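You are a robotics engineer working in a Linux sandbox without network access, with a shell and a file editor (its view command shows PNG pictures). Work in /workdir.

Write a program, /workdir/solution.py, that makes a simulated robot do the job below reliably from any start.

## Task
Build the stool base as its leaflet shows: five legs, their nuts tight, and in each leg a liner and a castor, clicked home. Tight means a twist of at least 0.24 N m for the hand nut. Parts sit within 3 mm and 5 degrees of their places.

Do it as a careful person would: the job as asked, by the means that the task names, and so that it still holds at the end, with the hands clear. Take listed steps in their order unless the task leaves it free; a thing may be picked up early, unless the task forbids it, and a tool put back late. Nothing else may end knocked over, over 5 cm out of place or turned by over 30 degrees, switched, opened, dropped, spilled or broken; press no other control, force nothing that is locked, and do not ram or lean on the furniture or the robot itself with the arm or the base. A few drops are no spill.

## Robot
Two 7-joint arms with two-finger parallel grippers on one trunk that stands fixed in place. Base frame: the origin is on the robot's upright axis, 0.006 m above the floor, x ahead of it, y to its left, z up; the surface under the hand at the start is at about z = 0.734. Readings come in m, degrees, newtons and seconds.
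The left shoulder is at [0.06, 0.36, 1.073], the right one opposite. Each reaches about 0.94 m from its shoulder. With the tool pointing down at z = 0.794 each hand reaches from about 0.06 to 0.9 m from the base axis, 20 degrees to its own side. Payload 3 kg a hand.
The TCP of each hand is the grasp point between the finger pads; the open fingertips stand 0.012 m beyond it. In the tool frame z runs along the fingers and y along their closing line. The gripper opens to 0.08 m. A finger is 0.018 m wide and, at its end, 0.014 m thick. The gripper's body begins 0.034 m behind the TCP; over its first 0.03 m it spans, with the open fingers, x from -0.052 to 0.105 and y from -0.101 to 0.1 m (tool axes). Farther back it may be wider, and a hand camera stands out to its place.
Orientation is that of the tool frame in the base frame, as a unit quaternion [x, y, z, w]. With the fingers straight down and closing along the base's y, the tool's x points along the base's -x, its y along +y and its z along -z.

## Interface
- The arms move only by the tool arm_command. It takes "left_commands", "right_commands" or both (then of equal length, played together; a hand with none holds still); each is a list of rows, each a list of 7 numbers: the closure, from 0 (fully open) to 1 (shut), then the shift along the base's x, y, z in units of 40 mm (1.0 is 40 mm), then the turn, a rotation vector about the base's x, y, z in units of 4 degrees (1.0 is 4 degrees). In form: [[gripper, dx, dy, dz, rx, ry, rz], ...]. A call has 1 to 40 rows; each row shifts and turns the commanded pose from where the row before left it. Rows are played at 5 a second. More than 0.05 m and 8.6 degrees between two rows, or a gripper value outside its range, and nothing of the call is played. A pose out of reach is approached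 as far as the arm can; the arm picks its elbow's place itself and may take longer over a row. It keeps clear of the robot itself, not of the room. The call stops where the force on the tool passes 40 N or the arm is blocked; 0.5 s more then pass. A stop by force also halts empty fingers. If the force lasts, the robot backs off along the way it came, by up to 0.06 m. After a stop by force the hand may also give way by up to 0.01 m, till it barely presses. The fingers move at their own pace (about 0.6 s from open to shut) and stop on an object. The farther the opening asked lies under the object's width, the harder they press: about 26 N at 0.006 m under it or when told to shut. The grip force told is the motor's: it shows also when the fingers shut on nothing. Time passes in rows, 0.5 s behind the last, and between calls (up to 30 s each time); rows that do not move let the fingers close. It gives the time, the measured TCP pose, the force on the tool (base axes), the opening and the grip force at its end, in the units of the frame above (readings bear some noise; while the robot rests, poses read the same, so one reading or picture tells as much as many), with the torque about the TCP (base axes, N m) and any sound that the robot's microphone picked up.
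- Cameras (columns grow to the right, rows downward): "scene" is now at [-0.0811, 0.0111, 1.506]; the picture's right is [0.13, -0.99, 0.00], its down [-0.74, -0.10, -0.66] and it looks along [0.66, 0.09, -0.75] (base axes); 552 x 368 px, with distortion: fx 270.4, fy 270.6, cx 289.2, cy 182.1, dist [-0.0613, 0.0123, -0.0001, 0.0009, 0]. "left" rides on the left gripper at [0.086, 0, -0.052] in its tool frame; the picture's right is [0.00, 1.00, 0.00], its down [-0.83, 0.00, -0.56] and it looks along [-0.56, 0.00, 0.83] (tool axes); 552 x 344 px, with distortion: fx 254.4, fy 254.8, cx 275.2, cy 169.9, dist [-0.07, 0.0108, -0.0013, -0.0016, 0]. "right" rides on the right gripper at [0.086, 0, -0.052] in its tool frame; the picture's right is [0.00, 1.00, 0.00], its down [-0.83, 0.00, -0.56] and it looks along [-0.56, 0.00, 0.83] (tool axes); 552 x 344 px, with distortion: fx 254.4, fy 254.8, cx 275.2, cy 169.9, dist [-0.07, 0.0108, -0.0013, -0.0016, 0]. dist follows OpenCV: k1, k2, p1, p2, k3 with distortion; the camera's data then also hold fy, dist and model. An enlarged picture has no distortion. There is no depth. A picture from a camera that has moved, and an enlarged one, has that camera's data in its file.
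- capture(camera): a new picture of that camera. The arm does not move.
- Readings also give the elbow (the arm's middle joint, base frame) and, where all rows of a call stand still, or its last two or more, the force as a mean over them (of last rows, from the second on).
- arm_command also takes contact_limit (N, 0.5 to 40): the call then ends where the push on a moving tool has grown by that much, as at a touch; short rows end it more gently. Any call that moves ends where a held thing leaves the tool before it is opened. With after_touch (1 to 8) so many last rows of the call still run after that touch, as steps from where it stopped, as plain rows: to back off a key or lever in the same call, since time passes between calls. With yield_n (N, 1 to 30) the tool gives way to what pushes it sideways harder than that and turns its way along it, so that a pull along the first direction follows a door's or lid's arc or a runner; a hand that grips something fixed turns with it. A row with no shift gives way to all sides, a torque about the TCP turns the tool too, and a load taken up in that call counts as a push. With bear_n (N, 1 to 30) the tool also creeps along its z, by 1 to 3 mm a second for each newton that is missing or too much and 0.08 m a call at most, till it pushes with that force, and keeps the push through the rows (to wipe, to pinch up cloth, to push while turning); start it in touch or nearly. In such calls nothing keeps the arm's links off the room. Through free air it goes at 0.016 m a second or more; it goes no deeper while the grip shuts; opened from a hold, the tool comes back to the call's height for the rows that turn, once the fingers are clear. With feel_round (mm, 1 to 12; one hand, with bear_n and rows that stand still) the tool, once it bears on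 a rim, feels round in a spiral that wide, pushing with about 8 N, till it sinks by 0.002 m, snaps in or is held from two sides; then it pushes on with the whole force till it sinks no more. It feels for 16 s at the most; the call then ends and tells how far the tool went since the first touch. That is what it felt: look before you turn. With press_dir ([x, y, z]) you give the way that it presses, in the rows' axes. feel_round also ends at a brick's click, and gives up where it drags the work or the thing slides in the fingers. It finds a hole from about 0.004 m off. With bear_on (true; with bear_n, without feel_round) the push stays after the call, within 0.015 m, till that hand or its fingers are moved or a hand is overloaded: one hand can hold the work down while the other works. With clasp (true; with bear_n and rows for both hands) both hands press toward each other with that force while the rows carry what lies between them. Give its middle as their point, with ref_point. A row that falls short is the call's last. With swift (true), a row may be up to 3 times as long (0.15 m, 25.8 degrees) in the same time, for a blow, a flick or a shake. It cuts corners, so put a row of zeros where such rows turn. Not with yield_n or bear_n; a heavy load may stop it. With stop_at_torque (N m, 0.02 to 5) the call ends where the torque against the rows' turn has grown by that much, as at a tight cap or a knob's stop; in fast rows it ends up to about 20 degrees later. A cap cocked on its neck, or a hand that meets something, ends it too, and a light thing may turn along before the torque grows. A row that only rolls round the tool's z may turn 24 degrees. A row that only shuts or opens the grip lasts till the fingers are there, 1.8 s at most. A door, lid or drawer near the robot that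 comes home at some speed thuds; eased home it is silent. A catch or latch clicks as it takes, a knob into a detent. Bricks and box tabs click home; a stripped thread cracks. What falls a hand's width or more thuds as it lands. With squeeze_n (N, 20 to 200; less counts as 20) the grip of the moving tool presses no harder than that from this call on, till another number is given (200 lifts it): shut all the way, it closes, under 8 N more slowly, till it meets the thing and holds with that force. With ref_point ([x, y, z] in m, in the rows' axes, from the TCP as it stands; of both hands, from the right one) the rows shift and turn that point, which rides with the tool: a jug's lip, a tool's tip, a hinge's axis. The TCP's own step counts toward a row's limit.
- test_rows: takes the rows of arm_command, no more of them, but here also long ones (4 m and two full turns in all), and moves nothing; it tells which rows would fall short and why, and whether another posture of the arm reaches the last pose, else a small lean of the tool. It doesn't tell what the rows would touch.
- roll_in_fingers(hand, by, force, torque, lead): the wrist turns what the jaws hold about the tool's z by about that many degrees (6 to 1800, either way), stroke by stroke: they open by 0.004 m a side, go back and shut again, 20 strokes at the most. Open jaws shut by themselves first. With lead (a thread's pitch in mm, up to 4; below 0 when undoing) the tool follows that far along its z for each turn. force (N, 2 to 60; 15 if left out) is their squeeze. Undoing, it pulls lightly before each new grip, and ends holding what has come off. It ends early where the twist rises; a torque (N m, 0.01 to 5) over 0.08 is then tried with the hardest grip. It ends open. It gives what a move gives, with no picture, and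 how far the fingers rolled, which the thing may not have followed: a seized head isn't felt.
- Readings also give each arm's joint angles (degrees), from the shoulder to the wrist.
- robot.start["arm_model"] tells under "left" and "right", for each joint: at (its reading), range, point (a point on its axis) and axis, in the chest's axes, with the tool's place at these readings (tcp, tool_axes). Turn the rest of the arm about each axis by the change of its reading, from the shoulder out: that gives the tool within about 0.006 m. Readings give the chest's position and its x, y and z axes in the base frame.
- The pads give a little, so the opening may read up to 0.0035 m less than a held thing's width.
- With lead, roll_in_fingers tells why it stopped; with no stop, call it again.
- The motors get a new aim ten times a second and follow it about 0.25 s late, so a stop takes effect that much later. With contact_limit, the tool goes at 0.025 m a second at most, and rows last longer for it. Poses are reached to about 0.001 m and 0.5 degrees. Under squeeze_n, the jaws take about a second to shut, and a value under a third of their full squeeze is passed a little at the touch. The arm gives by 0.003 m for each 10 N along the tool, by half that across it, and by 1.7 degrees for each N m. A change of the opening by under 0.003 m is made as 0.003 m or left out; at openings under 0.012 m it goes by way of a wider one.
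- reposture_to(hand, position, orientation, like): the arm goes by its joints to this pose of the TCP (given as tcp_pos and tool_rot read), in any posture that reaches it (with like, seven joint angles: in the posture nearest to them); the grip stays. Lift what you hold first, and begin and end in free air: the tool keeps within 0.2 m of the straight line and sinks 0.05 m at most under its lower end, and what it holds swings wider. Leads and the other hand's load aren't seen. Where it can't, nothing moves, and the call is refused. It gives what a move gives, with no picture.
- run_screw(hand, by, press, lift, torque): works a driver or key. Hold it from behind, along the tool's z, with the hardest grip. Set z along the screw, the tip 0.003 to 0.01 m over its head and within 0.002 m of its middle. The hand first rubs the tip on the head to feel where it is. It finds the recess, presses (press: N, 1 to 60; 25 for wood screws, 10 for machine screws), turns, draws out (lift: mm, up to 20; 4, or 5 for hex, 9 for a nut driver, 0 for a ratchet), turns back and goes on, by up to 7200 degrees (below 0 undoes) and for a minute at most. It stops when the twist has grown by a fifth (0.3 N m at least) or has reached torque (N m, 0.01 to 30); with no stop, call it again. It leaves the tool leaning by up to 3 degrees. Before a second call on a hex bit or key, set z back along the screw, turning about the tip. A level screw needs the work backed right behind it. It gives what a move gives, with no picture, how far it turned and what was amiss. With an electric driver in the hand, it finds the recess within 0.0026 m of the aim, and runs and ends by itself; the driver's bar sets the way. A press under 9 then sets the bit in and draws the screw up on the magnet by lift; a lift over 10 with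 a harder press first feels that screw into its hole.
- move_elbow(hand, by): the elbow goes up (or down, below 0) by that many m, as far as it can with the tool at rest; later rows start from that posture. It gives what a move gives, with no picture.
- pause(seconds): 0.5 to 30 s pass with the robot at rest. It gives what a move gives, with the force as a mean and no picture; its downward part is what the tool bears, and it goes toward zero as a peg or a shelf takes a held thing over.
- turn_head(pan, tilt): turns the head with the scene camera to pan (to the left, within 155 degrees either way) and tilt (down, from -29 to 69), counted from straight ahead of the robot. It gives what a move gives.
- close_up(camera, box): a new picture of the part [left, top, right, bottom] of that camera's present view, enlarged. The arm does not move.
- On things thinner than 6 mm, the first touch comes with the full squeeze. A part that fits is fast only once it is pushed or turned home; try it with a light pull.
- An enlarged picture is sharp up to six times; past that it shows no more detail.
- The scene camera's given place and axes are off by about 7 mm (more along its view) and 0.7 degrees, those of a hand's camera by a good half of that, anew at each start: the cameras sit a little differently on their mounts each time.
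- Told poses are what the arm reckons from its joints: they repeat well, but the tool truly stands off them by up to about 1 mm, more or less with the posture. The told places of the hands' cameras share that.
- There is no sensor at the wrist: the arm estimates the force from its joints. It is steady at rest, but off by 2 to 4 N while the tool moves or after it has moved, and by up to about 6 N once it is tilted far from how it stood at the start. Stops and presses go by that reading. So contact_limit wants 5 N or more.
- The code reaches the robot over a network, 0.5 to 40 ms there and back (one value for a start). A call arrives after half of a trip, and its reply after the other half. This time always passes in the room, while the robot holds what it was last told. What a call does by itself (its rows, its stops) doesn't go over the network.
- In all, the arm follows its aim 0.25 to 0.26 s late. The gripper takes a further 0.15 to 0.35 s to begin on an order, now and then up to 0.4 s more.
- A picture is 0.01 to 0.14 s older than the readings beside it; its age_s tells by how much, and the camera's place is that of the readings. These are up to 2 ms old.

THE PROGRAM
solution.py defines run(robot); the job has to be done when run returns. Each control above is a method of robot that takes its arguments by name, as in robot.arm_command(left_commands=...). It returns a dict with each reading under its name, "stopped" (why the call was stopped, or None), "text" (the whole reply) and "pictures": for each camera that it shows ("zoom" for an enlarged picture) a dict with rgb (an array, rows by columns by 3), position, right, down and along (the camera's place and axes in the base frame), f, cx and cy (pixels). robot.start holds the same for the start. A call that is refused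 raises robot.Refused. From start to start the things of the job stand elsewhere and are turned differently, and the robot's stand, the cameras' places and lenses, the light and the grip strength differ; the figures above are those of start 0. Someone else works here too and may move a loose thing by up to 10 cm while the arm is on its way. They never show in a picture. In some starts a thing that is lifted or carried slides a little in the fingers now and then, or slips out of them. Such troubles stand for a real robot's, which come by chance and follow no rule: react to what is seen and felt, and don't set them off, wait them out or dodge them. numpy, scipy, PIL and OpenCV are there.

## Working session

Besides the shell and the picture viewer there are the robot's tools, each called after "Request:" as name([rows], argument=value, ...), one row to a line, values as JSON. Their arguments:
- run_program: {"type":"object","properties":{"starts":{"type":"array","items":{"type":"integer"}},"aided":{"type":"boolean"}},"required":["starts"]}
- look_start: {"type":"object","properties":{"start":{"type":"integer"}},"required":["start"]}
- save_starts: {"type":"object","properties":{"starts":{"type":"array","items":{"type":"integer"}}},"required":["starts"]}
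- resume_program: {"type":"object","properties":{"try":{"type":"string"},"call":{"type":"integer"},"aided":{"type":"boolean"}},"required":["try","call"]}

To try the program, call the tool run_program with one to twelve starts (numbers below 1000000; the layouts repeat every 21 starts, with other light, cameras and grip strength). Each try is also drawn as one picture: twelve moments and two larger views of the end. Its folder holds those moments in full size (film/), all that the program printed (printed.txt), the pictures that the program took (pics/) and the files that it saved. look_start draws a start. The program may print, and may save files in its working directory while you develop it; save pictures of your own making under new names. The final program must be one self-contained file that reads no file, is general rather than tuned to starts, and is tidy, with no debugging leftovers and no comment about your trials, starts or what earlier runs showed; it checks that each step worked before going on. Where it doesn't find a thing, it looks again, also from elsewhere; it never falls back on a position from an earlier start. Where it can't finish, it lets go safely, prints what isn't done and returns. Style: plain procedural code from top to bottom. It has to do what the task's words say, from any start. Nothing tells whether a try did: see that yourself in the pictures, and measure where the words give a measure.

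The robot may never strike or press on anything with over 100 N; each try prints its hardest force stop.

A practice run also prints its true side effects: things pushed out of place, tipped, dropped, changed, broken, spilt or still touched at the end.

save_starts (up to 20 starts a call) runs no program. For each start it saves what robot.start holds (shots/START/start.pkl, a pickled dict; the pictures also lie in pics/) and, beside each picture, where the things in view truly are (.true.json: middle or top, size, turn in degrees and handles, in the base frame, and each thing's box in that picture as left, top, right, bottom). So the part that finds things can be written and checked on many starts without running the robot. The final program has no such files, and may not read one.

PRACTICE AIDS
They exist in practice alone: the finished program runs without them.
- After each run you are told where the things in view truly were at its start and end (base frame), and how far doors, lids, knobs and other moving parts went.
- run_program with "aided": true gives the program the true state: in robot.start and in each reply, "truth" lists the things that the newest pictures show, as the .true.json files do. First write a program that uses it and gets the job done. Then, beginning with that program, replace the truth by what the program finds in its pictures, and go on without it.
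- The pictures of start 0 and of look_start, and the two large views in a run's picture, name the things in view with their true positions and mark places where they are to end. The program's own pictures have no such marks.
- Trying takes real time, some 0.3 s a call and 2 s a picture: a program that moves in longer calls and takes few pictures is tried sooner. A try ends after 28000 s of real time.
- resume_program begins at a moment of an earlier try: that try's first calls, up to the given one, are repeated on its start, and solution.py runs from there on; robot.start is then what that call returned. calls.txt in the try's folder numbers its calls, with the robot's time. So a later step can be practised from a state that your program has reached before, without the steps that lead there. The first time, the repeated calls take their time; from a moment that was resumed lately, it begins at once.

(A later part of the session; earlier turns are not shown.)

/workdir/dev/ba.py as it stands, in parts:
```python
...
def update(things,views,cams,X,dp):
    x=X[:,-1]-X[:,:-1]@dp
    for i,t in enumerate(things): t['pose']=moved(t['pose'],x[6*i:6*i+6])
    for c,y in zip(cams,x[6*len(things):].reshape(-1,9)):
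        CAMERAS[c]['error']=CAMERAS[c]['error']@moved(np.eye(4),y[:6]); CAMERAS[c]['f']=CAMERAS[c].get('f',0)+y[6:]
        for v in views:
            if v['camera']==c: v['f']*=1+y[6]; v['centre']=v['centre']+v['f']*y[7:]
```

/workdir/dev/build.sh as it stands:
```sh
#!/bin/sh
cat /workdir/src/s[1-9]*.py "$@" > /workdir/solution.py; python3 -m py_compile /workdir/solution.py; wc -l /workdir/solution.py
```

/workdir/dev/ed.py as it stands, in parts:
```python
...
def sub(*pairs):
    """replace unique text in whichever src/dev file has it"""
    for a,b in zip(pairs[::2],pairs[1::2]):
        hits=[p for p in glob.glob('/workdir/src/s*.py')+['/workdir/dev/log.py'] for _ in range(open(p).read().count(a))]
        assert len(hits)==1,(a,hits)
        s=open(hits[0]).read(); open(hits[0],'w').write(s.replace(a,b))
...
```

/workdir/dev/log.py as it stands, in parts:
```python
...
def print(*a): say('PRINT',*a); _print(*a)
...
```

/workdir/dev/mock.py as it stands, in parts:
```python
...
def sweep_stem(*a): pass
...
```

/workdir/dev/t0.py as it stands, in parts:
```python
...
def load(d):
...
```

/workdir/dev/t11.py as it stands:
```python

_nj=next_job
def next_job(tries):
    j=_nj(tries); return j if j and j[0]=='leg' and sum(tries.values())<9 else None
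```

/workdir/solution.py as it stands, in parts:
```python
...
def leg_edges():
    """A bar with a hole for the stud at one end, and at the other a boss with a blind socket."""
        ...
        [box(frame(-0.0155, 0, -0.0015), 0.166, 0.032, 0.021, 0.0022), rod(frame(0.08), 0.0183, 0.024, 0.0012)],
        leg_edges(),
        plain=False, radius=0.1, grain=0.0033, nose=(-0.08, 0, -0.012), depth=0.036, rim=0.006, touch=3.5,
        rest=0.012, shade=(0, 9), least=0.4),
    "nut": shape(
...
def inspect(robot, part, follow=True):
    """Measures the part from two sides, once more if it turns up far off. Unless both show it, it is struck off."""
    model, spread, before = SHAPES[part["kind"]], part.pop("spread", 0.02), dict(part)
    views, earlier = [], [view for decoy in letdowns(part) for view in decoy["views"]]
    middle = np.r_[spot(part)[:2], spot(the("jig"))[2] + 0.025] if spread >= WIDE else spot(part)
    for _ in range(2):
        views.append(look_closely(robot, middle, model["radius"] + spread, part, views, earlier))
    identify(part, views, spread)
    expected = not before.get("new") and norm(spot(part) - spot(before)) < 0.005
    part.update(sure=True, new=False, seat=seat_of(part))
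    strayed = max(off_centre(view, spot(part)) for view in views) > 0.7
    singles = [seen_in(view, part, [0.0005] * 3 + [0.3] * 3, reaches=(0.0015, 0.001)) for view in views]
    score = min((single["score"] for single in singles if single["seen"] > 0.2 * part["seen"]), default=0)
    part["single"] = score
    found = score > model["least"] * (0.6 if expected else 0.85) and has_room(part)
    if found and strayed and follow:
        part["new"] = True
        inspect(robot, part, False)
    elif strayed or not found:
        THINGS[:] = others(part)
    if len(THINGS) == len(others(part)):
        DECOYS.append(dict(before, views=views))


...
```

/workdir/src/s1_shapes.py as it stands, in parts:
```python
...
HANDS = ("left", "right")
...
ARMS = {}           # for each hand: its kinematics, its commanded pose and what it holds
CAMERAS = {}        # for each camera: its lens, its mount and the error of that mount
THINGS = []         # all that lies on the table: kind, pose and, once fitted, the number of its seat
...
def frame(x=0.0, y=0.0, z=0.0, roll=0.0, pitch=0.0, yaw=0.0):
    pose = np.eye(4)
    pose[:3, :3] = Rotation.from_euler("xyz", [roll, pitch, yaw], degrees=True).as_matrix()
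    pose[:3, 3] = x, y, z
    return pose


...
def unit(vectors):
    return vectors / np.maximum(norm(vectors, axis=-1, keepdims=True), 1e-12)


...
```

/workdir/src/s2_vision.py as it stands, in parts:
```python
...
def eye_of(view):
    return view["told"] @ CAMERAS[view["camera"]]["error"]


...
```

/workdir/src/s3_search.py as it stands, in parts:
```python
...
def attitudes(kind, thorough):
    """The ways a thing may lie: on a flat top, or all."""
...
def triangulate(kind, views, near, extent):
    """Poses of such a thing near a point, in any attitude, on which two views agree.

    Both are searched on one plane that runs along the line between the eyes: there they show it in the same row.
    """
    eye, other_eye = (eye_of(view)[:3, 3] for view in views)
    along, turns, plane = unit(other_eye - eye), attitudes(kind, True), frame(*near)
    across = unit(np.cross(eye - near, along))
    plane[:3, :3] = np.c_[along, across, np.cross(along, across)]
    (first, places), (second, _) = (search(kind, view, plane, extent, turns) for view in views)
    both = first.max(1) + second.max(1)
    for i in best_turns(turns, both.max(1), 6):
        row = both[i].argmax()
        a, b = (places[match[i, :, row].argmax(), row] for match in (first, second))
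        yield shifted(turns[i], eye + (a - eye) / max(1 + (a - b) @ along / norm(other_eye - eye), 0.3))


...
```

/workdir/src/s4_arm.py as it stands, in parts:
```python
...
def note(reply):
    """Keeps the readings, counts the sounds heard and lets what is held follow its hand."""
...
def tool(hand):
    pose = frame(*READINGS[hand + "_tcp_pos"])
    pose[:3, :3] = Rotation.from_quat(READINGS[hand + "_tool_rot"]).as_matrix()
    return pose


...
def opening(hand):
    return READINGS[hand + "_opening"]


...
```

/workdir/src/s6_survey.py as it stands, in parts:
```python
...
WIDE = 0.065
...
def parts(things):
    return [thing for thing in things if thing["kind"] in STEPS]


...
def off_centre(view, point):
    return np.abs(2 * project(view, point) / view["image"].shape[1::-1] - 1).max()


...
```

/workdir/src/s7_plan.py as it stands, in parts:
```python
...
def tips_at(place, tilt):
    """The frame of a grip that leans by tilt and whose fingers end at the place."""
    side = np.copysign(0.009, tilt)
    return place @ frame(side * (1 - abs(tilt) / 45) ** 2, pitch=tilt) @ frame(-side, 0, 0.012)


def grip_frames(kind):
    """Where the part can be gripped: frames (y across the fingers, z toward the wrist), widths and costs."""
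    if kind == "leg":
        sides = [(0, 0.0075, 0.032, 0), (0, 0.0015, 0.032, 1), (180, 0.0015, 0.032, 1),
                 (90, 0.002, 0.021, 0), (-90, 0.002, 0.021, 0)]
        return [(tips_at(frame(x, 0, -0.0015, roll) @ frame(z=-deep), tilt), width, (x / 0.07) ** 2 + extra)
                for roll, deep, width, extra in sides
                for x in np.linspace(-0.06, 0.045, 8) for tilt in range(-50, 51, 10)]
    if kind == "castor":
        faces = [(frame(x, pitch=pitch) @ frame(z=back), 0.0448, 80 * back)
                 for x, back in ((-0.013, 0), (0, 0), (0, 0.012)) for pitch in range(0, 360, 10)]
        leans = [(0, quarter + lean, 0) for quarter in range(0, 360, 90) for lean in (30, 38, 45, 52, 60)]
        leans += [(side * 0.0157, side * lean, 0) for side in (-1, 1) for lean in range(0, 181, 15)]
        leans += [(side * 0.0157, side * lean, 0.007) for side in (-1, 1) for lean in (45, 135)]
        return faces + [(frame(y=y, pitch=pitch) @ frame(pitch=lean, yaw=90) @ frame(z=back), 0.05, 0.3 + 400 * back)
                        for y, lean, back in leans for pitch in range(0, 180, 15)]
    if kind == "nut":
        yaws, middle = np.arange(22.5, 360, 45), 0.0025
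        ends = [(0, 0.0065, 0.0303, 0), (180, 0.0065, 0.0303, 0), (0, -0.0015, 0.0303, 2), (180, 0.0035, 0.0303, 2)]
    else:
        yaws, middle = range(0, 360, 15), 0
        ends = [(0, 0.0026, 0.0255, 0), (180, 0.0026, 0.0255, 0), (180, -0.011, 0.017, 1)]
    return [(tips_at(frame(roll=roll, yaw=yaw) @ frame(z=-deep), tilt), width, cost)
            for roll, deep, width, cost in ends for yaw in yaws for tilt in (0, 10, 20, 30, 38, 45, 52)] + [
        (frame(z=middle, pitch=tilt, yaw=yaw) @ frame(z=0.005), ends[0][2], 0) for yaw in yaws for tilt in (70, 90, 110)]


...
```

```bash
cd /workdir/dev; cat p1.py mock.py | cut -c1-300; cat o; cat ed.py; ./o 028_start3016 "." 200 | sed -n 25,70p
```

```text
exec(open('t0.py').read())
def restore(d,i=-1):
    global L
    L=pickle.load(open(d+'/log.pkl','rb')); ARMS.clear(); read_start(pickle.load(open(d+'/start.pkl','rb'))); at(i); return L
def at(i):
    e=L[i]; THINGS[:]=[dict(t) for t in e['things']]; READINGS.update(e['readings'])
    for c in CAMERAS: CAMERAS[c]['error']=e['errors'][c]
def vw(i):
    e=L[i]; rgb=cv2.imdecode(e['jpg'],1); return dict(e,target=e['point'],rgb=rgb,image=cv2.GaussianBlur(rgb.astype(np.float32),(0,0),.9))
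def where(p): return (apply(inv(the('jig')['pose']),p[:3,3])*1000).round()
def desc(T): return 'lean %.0f cam%+.1f slant %.0f'%(np.degrees(np.arccos(-T[2,2].clip(-1,1))),T[2,0],np.degrees(np.arcsin(T[2,1])))
def mock(verbose=True):
    out=[]
    for kind in STEPS:
        for seat in ORDER:
            for n in range(7):
                if the(kind,seat) or not base_of(kind,seat): break
                t=time.time()
                try: m=plan(kind,seat,.008)
                except Setback as e: out.append('FAIL %s%d'%(kind,seat)); verbose and print(out[-1]); break
                p=m['part']; G=grips(p['kind']); g=G[0][m['grip']]; c=effort(m['goals']@g,G[1][m['grip']]+.012,obstacles(p))[m['side']]; goal=m['goals'][c.argmin()]
                if verbose: print(kind,seat,p['kind'],where(p['pose']),HANDS[m['side']],'cost %.1f'%m['cost'],'grip',(g[:3,3]*1000).round(),'%.0f'%(G[1][m['grip']]*1000),m['approach'][3],desc(p['pose']@g),'->',m['seat'],where(goal),desc(goal@g),'%.1fs'%(time.time()-t))
                out.append('%s%s%s:%.0f'%(p['kind'][:2],HANDS[m['side']][0].upper(),'-' if m['seat'] is None else m['seat'],m['cost']))
                p['pose']=goal; p['seat']=m['seat'] if m['seat']==seat else None
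    return out
if __name__=='__main__' and sys.argv[0].endswith('p1.py'):
    restore(sys.argv[1]); J=the('jig')['pose']; THINGS[-1]['pose']=J@frame(.099,.278,.0325)
    print([len(grips(k)[0]) for k in STEPS]); mock()
import os,pickle,sys
os.environ['OMP_NUM_THREADS']='1'
d=os.path.abspath(sys.argv[1]); os.chdir('/tmp')
exec(compile(open('/workdir/solution.py').read(),'/workdir/solution.py','exec'))
L=pickle.load(open(d+'/log.pkl','rb')); S=pickle.load(open(d+'/start.pkl','rb'))
class R:
    start=S; width=0
    class Refused(Exception): pass
    def __init__(s): s.r=dict(S,stopped=None,text=''); s.n=0
    def set(s,h,T): s.r[h+'_tcp_pos']=T[:3,3].tolist(); s.r[h+'_tool_rot']=Rotation.from_matrix(T[:3,:3]).as_quat().tolist(); s.r[h+'_joint angles']=postures(h,T[None])[0][0].tolist()
    def reposture_to(s,hand,position,orientation,like):
        T=frame(*position);T[:3,:3]=Rotation.from_quat(orientation).as_matrix(); s.set(hand,T); return dict(s.r)
    def arm_command(s,**k):
        for h in HANDS:
            if h+'_commands' not in k: continue
            T=tool(h); assert 1<=len(k[h+'_commands'])<=40
            for r in k[h+'_commands']: T=moved(T,np.r_[np.array(r[1:4])*.04,np.radians(r[4:])*4])
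            s.set(h,T); s.r[h+'_opening']=(1-r[0])*.08 or s.width
        s.n+='stop_at_torque' in k
        return dict(s.r,stopped='torque as asked' if 'stop_at_torque' in k and s.n%5 in(3,4) else None,text='heard: snap' if np.random.rand()<.08 else '')
    def close_up(s,**k): return dict(s.r,pictures=dict(zoom=S['pictures'][k['camera']]))
    def turn_head(s,**k): return dict(s.r)
    def capture(s,**k): return dict(s.r)
    def pause(s,**k): return dict(s.r)
def _fit(things,*a,**k):
    for t in things: t.update(score=.7,seen=100)
def locate(kind,view,near,*a,**k): return dict(kind=kind,pose=frame(*near),score=0,seen=100)
def sweep_stem(*a): pass
def find_jig(robot):
    e=next(e for e in L if len(e['things'])==22 and all(t.get('sure') for t in e['things'][2:])); THINGS[:]=e['things']
    if '017' in d: THINGS[-1]['pose']=the('jig')['pose']@frame(.099,.278,.0325)
_grasp=grasp
def grasp(robot,hand,part,grip,approach): R.width=grips(part['kind'])[1][grip]; _grasp(robot,hand,part,grip,approach)
run(R())
#!/bin/sh
# usage: o run [grep pattern]
sed 's/  */ /g; s/\[ /[/g; s/\. / /g; s/\.\]/]/g; s/ \]/]/g; s/^ //; s/-0\([] ]\)/0\1/g; s/score //; s/slant 0 //g' /workdir/runs/$1*/out.txt | cut -d' ' -f2- | grep -E "${2:-.}" | cut -c1-${3:-200}
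import glob
def sub(*pairs):
    """replace unique text in whichever src/dev file has it"""
    for a,b in zip(pairs[::2],pairs[1::2]):
        hits=[p for p in glob.glob('/workdir/src/s*.py')+['/workdir/dev/log.py'] for _ in range(open(p).read().count(a))]
        assert len(hits)==1,(a,hits)
        s=open(hits[0]).read(); open(hits[0],'w').write(s.replace(a,b))
def fn(name,text):
    """replace a whole top-level function in src"""
    import re
    for p in glob.glob('/workdir/src/s*.py'):
        s=open(p).read(); m=re.search(r'^def '+name+r'\(.*?(?=^\n\n\S|\Z)',s,re.S|re.M)
        if m:
            new=text.strip('\n')+'\n' if text else ''
            open(p,'w').write(s[:m.start()]+new+s[m.end()+(0 if text else 2):]); return
    raise KeyError(name)
#146 hold v69 0.45 n108 [0 0.4 -0.1 0 0 0] open 0.032 err [1.6 -0.9 -1.3] tilt 0/0
#147 sight v70 0.53 n316 [-0.2 0.4 0.1 0]
#149 hold v71 0.46 n108 [0.1 0.1 0 0 0 0] open 0.032 err [1.4 -1.2 -0.8] tilt 0/0
#150 sight v72 0.55 n599 [0.1 0 -0.1 0]
#179 push p0 short -1.1 from [-0.2 0] end [1.2 -0.7 -1.1 0 0 -0.4] F [1.3 -1 6.2] open 32.0 35:4 35:4 -1:3 -1:6
#183 confirm v73 leg True 0.64 [0.3 1 0.1 0 -0.1 -0.4] err [0.1 1.2 -0.8] tilt 0/0
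#183 DONE leg 2 wall 592
#183 PLAN leg 3 castor [194 161 22] left cost 5.6 grip [0 -16 0] 50 0 lean 30 cam+0.5 -> None lean 30 cam+0.5 14s
#186 confirm v74 castor True 0.63 [-0.3 -0.1 0.1 0.1 0.1 -0.1] err [312.4 -19.6 -0.3] tilt 90/90
#204 carry 129 mm 22 s [1.6 0 -2.4 0 -0.2 0.2]
#205 hold v75 0.66 n161 [0.3 0.1 -0.9 0.1 -0.7 -0.1] open 0.0491 err [199.5 8.3 26.5] tilt 91/90
#215 push p1 short 0.3 from [-0.1 -0.2] end [0.2 -0.2 0.3 0.1 0.2 -0.1] F [0.5 -0.4 7] open 49.1 0:4 0:5 0:7
#219 confirm v76 castor True 0.77 [0.4 -0.1 -0.2 0.1 0 0] err [198.5 8 -0.1] tilt 90/90
#223 inspect v77 castor [66 170 22] 0.66>0.60 moved 1 seat None err [199 8.5 -0.1] tilt 90/90
#223 PLAN leg 3 leg [-135 -363 12] left cost 1.0 grip [-30 0 3] 32 0 lean 0 cam+0.0 -> 3 lean 0 cam-0.0 3s
#226 confirm v79 leg True 0.63 [0.5 -0.1 -0.5 0.2 0 -0.6] err [0.6 -1.3 -1.3] tilt 0/0
#239 carry 453 mm 9 s [0.1 0 -0.5 -0.1 0 -0.1]
#240 hold v80 0.44 n111 [0.3 0.3 0 0 0 0] open 0.032 err [0.5 0.7 -1.3] tilt 0/0
#241 sight v81 0.66 n192 [-1 0 -0.3 0.1]
#243 hold v82 0.47 n118 [0.3 0.2 0 0 0 0] open 0.032 err [-0.2 0.6 -1.3] tilt 0/0
#244 sight v83 0.64 n373 [0.1 0.1 -0.2 0]
#270 push p2 short -0.3 from [-0.1 0.1] end [0 0.8 -0.3 -0.1 0 0.1] F [-0.9 0.3 6.3] open 32.0 -0:5 -0:6
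#274 confirm v84 leg True 0.61 [-0.4 0.6 0.4 0 -0.1 0.3] err [-0.7 0.4 -0.9] tilt 0/0
#274 DONE leg 3 wall 794
#274 PLAN leg 4 leg [-64 -363 12] left cost 6.9 grip [-46 0 10] 32 3 lean 11 cam+0.2 slant 1 -> 4 lean 10 cam+0.2 4s
#277 confirm v85 leg True 0.63 [-0.1 1.5 0.6 -0.4 0.1 -0.4] err [0.2 0.7 -0.2] tilt 1/0
#287 TESTDROP leg [-8 -181 91]
#289 PRINT leg 5: the leg has slipped out of the fingers
#303 inspect v92 leg [-4 -160 6] 0.49>0.25 moved 22 seat None GONE err [-5 0.3 -11.3] tilt 6/90
#307 inspect v94 leg [100 -75 40] 0.61>0.26 moved 19 seat None GONE err [-8.7 4.6 3] tilt 7/0
#314 inspect v96 leg [105 82 43] 0.57>0.28 moved 20 seat None GONE err [-3.8 2.5 6.6] tilt 0/0
#318 inspect v98 leg [-246 347 -1] 0.34>0.27 moved 13 seat None GONE err [-339.8 286 -38] tilt 49/0
#322 inspect v100 leg [318 410 -12] 0.31>0.33 moved 29 seat None GONE err [226.8 318.2 -48.1] tilt 26/0
#326 inspect v102 leg [-253 235 18] 0.29>0.24 moved 27 seat None GONE err [-353.5 174.9 -18.4] tilt 18/0
#342 inspect v110 leg [98 96 69] 0.28>0.28 moved 29 seat None GONE err [-10.3 16.5 32.2] tilt 15/0
#342 PLAN leg 4 leg [5 -363 11] right cost 2.7 grip [0 0 3] 32 0 lean 0 cam-0.0 -> None lean 0 cam-0.0 12s
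#348 confirm v112 leg True 0.53 [0.4 0.7 0.4 0.3 0 -0.2] err [0 -1 -1] tilt 0/0
#356 carry 233 mm 5 s [-0.9 -1.1 -0.9 0.3 0 0]
#357 hold v113 0.47 n147 [-0.3 -0.4 -1.8 0 0 0] open 0.032 err [0 0.3 1.3] tilt 0/0
#364 push p3 short 1.4 from [-0.1 0.1] end [-0.2 0.1 1.4 -0.1 -0.1 -0.1] F [0.2 1.3 6.1] open 32.0 1:4 1:6
#368 confirm v114 leg True 0.64 [-0.3 -1.5 -0.3 -0.2 -0.1 0.2] err [0.3 -0.7 0.5] tilt 0/0
#372 inspect v115 leg [-190 -237 11] 0.47>0.57 moved 2 seat None err [0.5 -1 -1.4] tilt 0/0
#372 PLAN leg 4 leg [-190 -237 11] left cost 1.1 grip [-47 0 5] 32 0 lean 20 cam+0.3 -> 4 lean 20 cam+0.3 4s
#378 confirm v117 leg True 0.64 [-0.2 0.7 0.1 -0.1 0 0.1] err [0.3 -0.2 -1.2] tilt 0/0
#393 carry 341 mm 13 s [-0.3 0.5 -0.1 0 -0.2 -0.2]
#394 hold v118 0.60 n96 [0.3 0.8 0.1 0 0 0] open 0.032 err [-1.2 1.1 -0.4] tilt 0/1
```

```bash
cd /workdir/dev; cat > rs.py <<'EOF'
# usage: rs.py RUN call  -> t12.py (dev harness: resumes with the logged state embedded)
import pickle,sys,base64,zlib,numpy as np
d='../runs/'+sys.argv[1]; call=int(sys.argv[2])
L=pickle.load(open(d+'/log.pkl','rb')); S=pickle.load(open(d+'/start.pkl','rb'))
e=next(e for e in L if e.get('call',1e9)>=call)
S={k:v for k,v in S.items() if k!='truth'}
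for p in S['pictures'].values(): p['rgb']=np.zeros_like(p['rgb'])
th=[dict(dict(new=False),**t) if t['kind'] not in('hub','jig') else t for t in e['things']]
print('entry call',e.get('call'),[(t['kind'],t.get('seat'),t.get('sure')) for t in th if t['kind']=='leg' or not t.get('sure',True)])
blob=base64.b64encode(zlib.compress(pickle.dumps((S,th,e['errors']))))
open('t12.py','w').write('''
import base64,zlib
S0,TH0,ER0=pickle.loads(zlib.decompress(base64.b64decode(%r)))
_read_start=read_start
def read_start(start):
    _read_start(S0); note(dict(start,stopped=None)); THINGS[:]=TH0
    for t in parts(THINGS):
        if not t['sure']: t['spread']=WIDE
    for c in CAMERAS: CAMERAS[c]['error']=ER0[c]
    for h in HANDS: ARMS[h].update(aim=tool(h),closure=1.0 if opening(h)<.004 else 1-opening(h)/.08)
def find_jig(robot): pass
'''%blob)
EOF
python3 rs.py 028_start3016 289; sh build.sh log.py t11.py t12.py
```

```text
entry call 293 [('leg', None, True), ('leg', None, True), ('leg', 2, np.True_), ('leg', None, False), ('leg', 3, np.True_)]
1997 /workdir/solution.py
```

Request:
resume_program(try="028_start3016", call=289, aided=true)

```text
start 3016: the program ran to its end; ended at 675 s after 216 calls; force stops 0; side effects: none; picture: runs/030_start3016/film.png
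truly, at the start (base frame, m): stool leg middle [0.494, -0.2, 0.757], turned -85.0 degrees; socket liner middle [0.534, 0.469, 0.765], turned -93.0 degrees; stool leg middle [0.566, -0.232, 0.757], turned -93.0 degrees; socket liner middle [0.609, 0.465, 0.765], turned -93.0 degrees; stool leg middle [0.636, -0.236, 0.757], turned -93.0 degrees; socket liner middle [0.685, 0.461, 0.765], turned -93.0 degrees; stool leg middle [0.706, -0.239, 0.757], turned -93.0 degrees; socket liner middle [0.761, 0.457, 0.765], turned -93.0 degrees; stool leg middle [0.807, -0.187, 0.757], turned 78.0 degrees; socket liner middle [0.837, 0.453, 0.765], turned -93.0 degrees; hand nut middle [0.53, 0.41, 0.777], turned -93.0 degrees; new castor middle [0.481, 0.271, 0.767], turned -174.0 degrees; hand nut middle [0.606, 0.406, 0.777], turned -93.0 degrees; new castor middle [0.584, 0.608, 0.755], turned -40.0 degrees; hand nut middle [0.682, 0.402, 0.777], turned -93.0 degrees; new castor middle [0.596, 0.294, 0.767], turned 108.0 degrees
truly, at the end (base frame, m): stool leg middle [0.825, 0.037, 0.781], turned -39.0 degrees; stool leg middle [0.833, 0.196, 0.781], turned 33.0 degrees; stool leg middle [0.686, 0.253, 0.781], turned 105.0 degrees; stool leg middle [0.672, -0.003, 0.781], turned -111.0 degrees
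^^^^^^^^^^^^^^^^^^^^^^^^
  File "solution.py", line 1831, in advance
    carry_out(robot, plan(kind, seat, margin))
                     ~~~~^^^^^^^^^^^^^^^^^^^^
  File "solution.py", line 1953, in plan
    if 'stroke' in m: say('PLAN NUDGE',kind,seat,p['kind'],where(p).round(),HANDS[m['side']],'cost %.1f'%m['cost'],tw(twist_to(*m['stroke'][::2]))[:2],desc(m['stroke'][0])); return m
                                                                                                                      ~~~~~~~~^^^^^^^^^^^^^^^^^^^
TypeError: twist_to() takes 2 positional arguments but 3 were given
```

```bash
cd /workdir/dev; ./o 030_start3016 "PLAN|inspect|PRINT|DONE|STOP" 200; sed -i "s/tw(twist_to(\*m\['stroke'\]\[::2\]))/tw(twist_to(m['stroke'][0],m['stroke'][-1]))/" log.py; grep -c "m\['stroke'\]\[-1\]" log.py; tail -12 ../runs/030_start3016/calls.txt | cut -c1-150
```

```text
#15 inspect v6 leg [1 -159 17] 0.49>0.44 moved 24 seat None err [0.1 0.5 -0.7] tilt 90/90
#15 PLAN leg 4 leg [5 -363 11] right cost 2.7 grip [0 0 3] 32 0 lean 0 cam-0.0 -> None lean 0 cam-0.0 13s
#49 inspect v11 leg [-190 -237 11] 0.45>0.57 moved 2 seat None err [0.8 -0.8 -1.3] tilt 0/0
#49 PLAN leg 4 leg [-190 -237 11] left cost 1.1 grip [-47 0 5] 32 0 lean 20 cam+0.3 -> 4 lean 20 cam+0.3 5s
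#112 DONE leg 4 wall 210
#112 PLAN leg 1 leg [1 -159 17] right cost 40.7 grip [0 -10 -1] 21 0 lean 0 cam-0.0 -> None lean 0 cam-0.0 6s
#144 inspect v22 leg [-101 -309 16] 0.58>0.49 moved 2 seat None err [-0.1 0.8 -1.4] tilt 88/90
#144 PLAN leg 1 leg [103 -303 11] right cost 4.4 grip [-46 0 6] 32 0 lean 30 cam+0.5 -> 1 lean 30 cam+0.5 1s
#209 DONE leg 1 wall 367
#209 PRINT ^^^^^^^^^^^^^^^^^^^^^^^^
'stroke' in m: say('PLAN NUDGE',kind,seat,p['kind'],where(p).round(),HANDS[m['side']],'cost %.1f'%m['cost'],tw(twist_to(*m['stroke'][::2]))[:2],desc(m['stroke'][0])); return m
1
494 660.8 s arm_command
495 661.9 s arm_command
496 663.4 s arm_command
497 664.5 s arm_command
498 664.5 s close_up
499 668.6 s turn_head
500 668.6 s capture
501 671.1 s reposture_to
502 671.1 s capture
503 673.0 s reposture_to
504 674.9 s reposture_to
505 674.9 s capture
```

```bash
cd /workdir/dev; cp ../runs/028_start3016/start.pkl ../runs/030_start3016/start.pkl; python3 rs.py 030_start3016 210; sh build.sh log.py t11.py t12.py
```

```text
entry call None [('leg', 1, np.True_), ('leg', 4, np.True_), ('leg', 2, np.True_), ('leg', None, True), ('leg', 3, np.True_)]
1997 /workdir/solution.py
```

Request:
resume_program(try="030_start3016", call=498, aided=true)

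```text
start 3016: the program ran to its end; ended at 771 s after 97 calls; force stops 0; side effects: none; picture: runs/031_start3016/film.png
truly, at the start (base frame, m): stool leg middle [0.494, -0.2, 0.757], turned -85.0 degrees; socket liner middle [0.534, 0.469, 0.765], turned -93.0 degrees; stool leg middle [0.566, -0.232, 0.757], turned -93.0 degrees; socket liner middle [0.609, 0.465, 0.765], turned -93.0 degrees; stool leg middle [0.636, -0.236, 0.757], turned -93.0 degrees; socket liner middle [0.685, 0.461, 0.765], turned -93.0 degrees; stool leg middle [0.706, -0.239, 0.757], turned -93.0 degrees; socket liner middle [0.761, 0.457, 0.765], turned -93.0 degrees; stool leg middle [0.807, -0.187, 0.757], turned 78.0 degrees; socket liner middle [0.837, 0.453, 0.765], turned -93.0 degrees; hand nut middle [0.53, 0.41, 0.777], turned -93.0 degrees; new castor middle [0.481, 0.271, 0.767], turned -174.0 degrees; hand nut middle [0.606, 0.406, 0.777], turned -93.0 degrees; new castor middle [0.584, 0.608, 0.755], turned -40.0 degrees; hand nut middle [0.682, 0.402, 0.777], turned -93.0 degrees; new castor middle [0.596, 0.294, 0.767], turned 108.0 degrees
truly, at the end (base frame, m): stool leg middle [0.585, 0.129, 0.781], turned 177.0 degrees; stool leg middle [0.686, 0.253, 0.781], turned 105.0 degrees; stool leg middle [0.672, -0.003, 0.781], turned -111.0 degrees; new castor middle [0.481, 0.271, 0.767], turned -174.0 degrees; new castor middle [0.596, 0.294, 0.767], turned 107.0 degrees
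Not done: nut 1, nut 2, nut 3, nut 4, nut 5, liner 1, liner 2, liner 3, liner 4, liner 5, castor 1, castor 2, castor 3, castor 4, castor 5
```

```bash
cd /workdir/dev; ./o 031_start3016 "PLAN|inspect|PRINT|DONE|STOP|TEXT" 200
```

```text
#9 PLAN NUDGE leg 0 leg [-101 -309 16] right cost 0.4 [0.4 -36.1] lean 0 cam-0.0 slant 0
#30 inspect v7 leg [-98 -339 12] 0.49>0.58 moved 9 seat None err [1.1 -0.7 -1.1] tilt 0/0
#30 PLAN leg 0 leg [-98 -339 12] right cost 0.7 grip [-30 0 3] 32 0 lean 0 cam+0.0 -> 0 lean 0 cam+0.0 2s
#89 DONE leg 0 wall 431
#91 PRINT Not done: nut 1, nut 2, nut 3, nut 4, nut 5, liner 1, liner 2, liner 3, liner 4, liner 5, castor 1, castor 2, castor 3, castor 4, castor 5
```

```bash
cd /workdir/dev; python3 rs.py 028_start3022 200; sh build.sh log.py t11.py t12.py
```

```text
entry call 204 [('leg', None, True), ('leg', None, False), ('leg', 2, np.True_), ('leg', None, True), ('leg', None, True)]
1997 /workdir/solution.py
```

Request:
resume_program(try="028_start3022", call=200, aided=true)

```text
start 3022: the program ran to its end; ended at 657 s after 329 calls; force stops 0; side effects: none; picture: runs/032_start3022/film.png
truly, at the start (base frame, m): stool leg middle [0.437, -0.214, 0.769], turned -92.0 degrees; socket liner middle [0.46, 0.484, 0.777], turned -92.0 degrees; stool leg middle [0.507, -0.216, 0.769], turned -92.0 degrees; socket liner middle [0.536, 0.482, 0.777], turned -92.0 degrees; stool leg middle [0.577, -0.218, 0.769], turned -92.0 degrees; socket liner middle [0.612, 0.479, 0.777], turned -92.0 degrees; stool leg middle [0.647, -0.221, 0.769], turned -92.0 degrees; socket liner middle [0.688, 0.477, 0.777], turned -92.0 degrees; stool leg middle [0.809, -0.175, 0.769], turned 3.0 degrees; socket liner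 middle [0.764, 0.474, 0.777], turned -92.0 degrees; hand nut middle [0.458, 0.425, 0.79], turned -92.0 degrees; new castor middle [0.456, 0.63, 0.768], turned -57.0 degrees; hand nut middle [0.534, 0.423, 0.79], turned -92.0 degrees; new castor middle [0.495, 0.221, 0.78], turned -177.0 degrees; hand nut middle [0.61, 0.42, 0.79], turned -92.0 degrees; new castor middle [0.461, 0.358, 0.78], turned -41.0 degrees
truly, at the end (base frame, m): stool leg middle [0.609, 0.014, 0.793], turned -110.0 degrees; stool leg middle [0.52, 0.145, 0.793], turned 178.0 degrees; stool leg middle [0.617, 0.27, 0.793], turned 106.0 degrees; new castor middle [0.495, 0.221, 0.78], turned -178.0 degrees; new castor middle [0.461, 0.358, 0.78], turned -40.0 degrees
Not done: nut 1, nut 2, nut 3, nut 4, nut 5, liner 1, liner 2, liner 3, liner 4, liner 5, castor 1, castor 2, castor 3, castor 4, castor 5
```

```bash
cd /workdir/dev; ./o 032_start3022 "PLAN|inspect|PRINT|DONE|STOP|TEXT" 200
```

```text
#14 inspect v6 leg [106 29 41] 0.70>0.47 moved 35 seat None err [0.3 -1.6 -0.6] tilt 84/83
#14 PLAN leg 3 leg [106 29 41] left cost 41.1 grip [1 11 -1] 21 0 lean 8 cam-0.1 slant 6 -> None lean 10 cam+0.2 18s
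#50 inspect v11 leg [-158 -114 17] 0.51>0.53 moved 2 seat None err [1.1 -0.1 -0.6] tilt 90/90
#50 PLAN leg 3 leg [5 -362 13] left cost 1.2 grip [-29 0 4] 32 0 lean 10 cam-0.2 -> 3 lean 10 cam-0.2 5s
#101 DONE leg 3 wall 410
#101 PLAN leg 4 leg [166 -310 12] right cost 2.6 grip [-43 0 5] 32 0 lean 20 cam-0.3 -> 4 lean 20 cam-0.3 8s
#167 DONE leg 4 wall 543
#167 PLAN leg 1 leg [-206 -362 13] left cost 1.4 grip [-29 0 4] 32 0 lean 10 cam-0.2 -> 1 lean 10 cam-0.2 1s
#235 DONE leg 1 wall 630
#235 PLAN NUDGE leg 0 leg [-158 -114 17] left cost 0.4 [-18.2 31.3] lean 0 cam-0.0 slant 0
#255 inspect v32 leg [-174 -89 12] 0.53>0.65 moved 9 seat None err [0.5 -0.3 -0.4] tilt 0/0
#255 PLAN leg 0 leg [-174 -89 12] left cost 0.5 grip [-30 0 3] 32 0 lean 0 cam-0.0 -> 0 lean 0 cam+0.0 2s
#321 DONE leg 0 wall 744
#323 PRINT Not done: nut 1, nut 2, nut 3, nut 4, nut 5, liner 1, liner 2, liner 3, liner 4, liner 5, castor 1, castor 2, castor 3, castor 4, castor 5
```

```bash
cd /workdir/dev; cat > q.py <<'EOF'
from ed import *
sub('    part["single"] = score\n','')
sub('''        leg_edges(),
        plain=False, radius=0.1, grain=0.0033, nose=(-0.08, 0, -0.012), depth=0.036, rim=0.006, touch=3.5,
''','''        leg_edges(), plain=False,
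        radius=0.1, grain=0.0033, nose=(-0.08, 0, -0.012), depth=0.036, rim=0.006, touch=3.5,
''')
EOF
python3 q.py; sh build.sh; awk 'length>120{print FILENAME": "FNR": "$0}' ../src/s*.py; python3 -m pyflakes ../solution.py 2>&1 | head; cat fin.py | cut -c1-260; grep -n "single" b1.py | cut -c1-200
```

```text
1880 /workdir/solution.py
../src/s7_plan.py: 53:         (frame(z=middle, pitch=tilt, yaw=yaw) @ frame(z=0.005), ends[0][2], 0) for yaw in yaws for tilt in (70, 90, 110)]
../src/s7_plan.py: 259:         ways.append((np.linspace(start, start + length * way, 3), yaw + turn, cost if after < max(before, 0) else np.inf))
python3.13: No module named pyflakes
import sys; A=sys.argv[1:]; sys.argv=['x']
exec(open('p1.py').read())
import re
KN={'stool leg':'leg','hand nut':'nut','socket liner':'liner','new castor':'castor'}
np.set_printoptions(precision=1)
for d in sorted(sum((glob.glob('../runs/'+a+'*') for a in A),[])):
    txt=open(d+'/out.txt').read()
    if 'is built' not in txt: continue
    restore(d); H=the('hub')['pose']; last={}; names=set()
    done={(k,int(s)):int(c) for c,k,s in re.findall(r'#(\d+) DONE (\w+) (\d)',txt)}
    for e in L[:-1]:
        for t in e['truth'] or []:
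            k=KN.get(t['name']); names.add(t['name'])
            if not k: 
                if 'hub' in t['name']: last['hub']=t
                continue
            for s in range(5):
                p=apply(inv(H@SPOKES[s]),t['centre'])-dict(leg=(.135,0,.036),nut=(.055,0,.0535),liner=(.215,0,.044),castor=(.215,0,.0735))[k]
                if norm(p)<.02 and e['call']>=done[('nut' if k=='leg' else k,s)]: last[k,s]=np.r_[p*1000,t['tilt']]
    print(d[8:],'hub',last.get('hub',{}).get('turn'),'hub-jig',tw(inv(the('jig')['pose'])@H)[[0,1,5]])
    for k,cols in (('leg',[0,1,3]),('nut',[1,2]),('liner',[0,1,2]),('castor',[2,3])):
        print('  ',k,*[last[k,s][cols] if (k,s) in last else '-' for s in range(5)])
print(names)
12:    OK.setdefault((kind,c['tag']),[]).append((good,part['single'],time.time()-t,e if good and x else np.nan))
14:        print(n,c['run'][8:11]+c['run'][17:],c['i'],kind,c['tag'],'old %.2f%s'%(c['old'],' G'*c['gone']),'new %.2f/%.2f%s'%(part['score'],part['single'],' G'*(not kept)),x and 'off %.0f oc %.1f err
16:for k,v in OK.items(): v=np.array(v,float); print(k,'%d/%d'%(v[:,0].sum(),len(v)),'single',np.percentile(v[v[:,0]>0,1],[0,50,100]) if v[:,0].any() else '','%.0fs'%v[:,2].mean(),'err %.2f'%np.nanmea
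```

```bash
cd /workdir/dev; cat > q.py <<'EOF'
from ed import *
sub('''    return [(tips_at(frame(roll=roll, yaw=yaw) @ frame(z=-deep), tilt), width, cost)
            for roll, deep, width, cost in ends for yaw in yaws for tilt in (0, 10, 20, 30, 38, 45, 52)] + [
        (frame(z=middle, pitch=tilt, yaw=yaw) @ frame(z=0.005), ends[0][2], 0) for yaw in yaws for tilt in (70, 90, 110)]
''','''    from_an_end = [(tips_at(frame(roll=roll, yaw=yaw) @ frame(z=-deep), tilt), width, cost)
                   for roll, deep, width, cost in ends for yaw in yaws for tilt in (0, 10, 20, 30, 38, 45, 52)]
    return from_an_end + [(frame(z=middle, pitch=tilt, yaw=yaw) @ frame(z=0.005), ends[0][2], 0)
                          for yaw in yaws for tilt in (70, 90, 110)]
''',
'''        ways.append((np.linspace(start, start + length * way, 3), yaw + turn, cost if after < max(before, 0) else np.inf))
''','''        points = np.linspace(start, start + length * way, 3)
        ways.append((points, yaw + turn, cost if after < max(before, 0) else np.inf))
''')
EOF
python3 q.py; sed -i "s/part\['single'\]/0/g" b1.py; sh build.sh log.py; time python3 mock.py ../runs/017_start42 2>&1 | tail -8
```

```text
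1983 /workdir/solution.py
    poses, eye = inv(plane) @ shifted(turns, plane[:3, 3]), apply(inv(plane), eye)
                 ~~~^^^^^^^
    ainv = _umath_linalg.inv(a, signature=signature)
    raise LinAlgError("Singular matrix")
numpy.linalg.LinAlgError: Singular matrix

real	0m16.295s
user	0m15.721s
sys	0m0.520s
```

```bash
cd /workdir/dev; cat > q.py <<'EOF'
from ed import *
sub('''    eye, other_eye = (eye_of(view)[:3, 3] for view in views)
    along, turns, plane = unit(other_eye - eye), attitudes(kind, True), frame(*near)
''','''    eye, other_eye = (eye_of(view)[:3, 3] for view in views)
    if norm(other_eye - eye) < 0.01:
        return
    along, turns, plane = unit(other_eye - eye), attitudes(kind, True), frame(*near)
''')
EOF
python3 q.py; sh build.sh log.py; time python3 mock.py ../runs/017_start42 2>&1 | tail -8
```

```text
1985 /workdir/solution.py
  File "/workdir/solution.py", line 1857, in build
    survey(robot)
    ~~~~~~^^^^^^^
  File "/workdir/solution.py", line 1127, in survey
    for kind, lost in {decoy["kind"]: decoy for decoy in DECOYS if not decoy["new"]}.items():
                                                                       ~~~~~^^^^^^^
KeyError: 'new'

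real	0m35.389s
user	0m34.420s
sys	0m0.951s
```

```bash
cd /workdir/dev; python3 - <<'EOF'
s=open('mock.py').read()
s=s.replace("THINGS[:]=e['things']\n","THINGS[:]=[dict(t,new=False) for t in e['things']]\n").replace("def sweep_stem(*a): pass\n","def sweep_stem(*a): pass\ndef off_centre(*a): return 0\ndef triangulate(*a): return []\n")
open('mock.py','w').write(s)
EOF
time python3 mock.py ../runs/017_start42 2>&1 | tail -8
```

```text
leg 5: the leg could not be set in place
leg 5: the leg could not be set in place
castor 3: the castor could not be set in place
The stool base is built.
real	2m4.521s
user	2m3.048s
sys	0m1.406s
```

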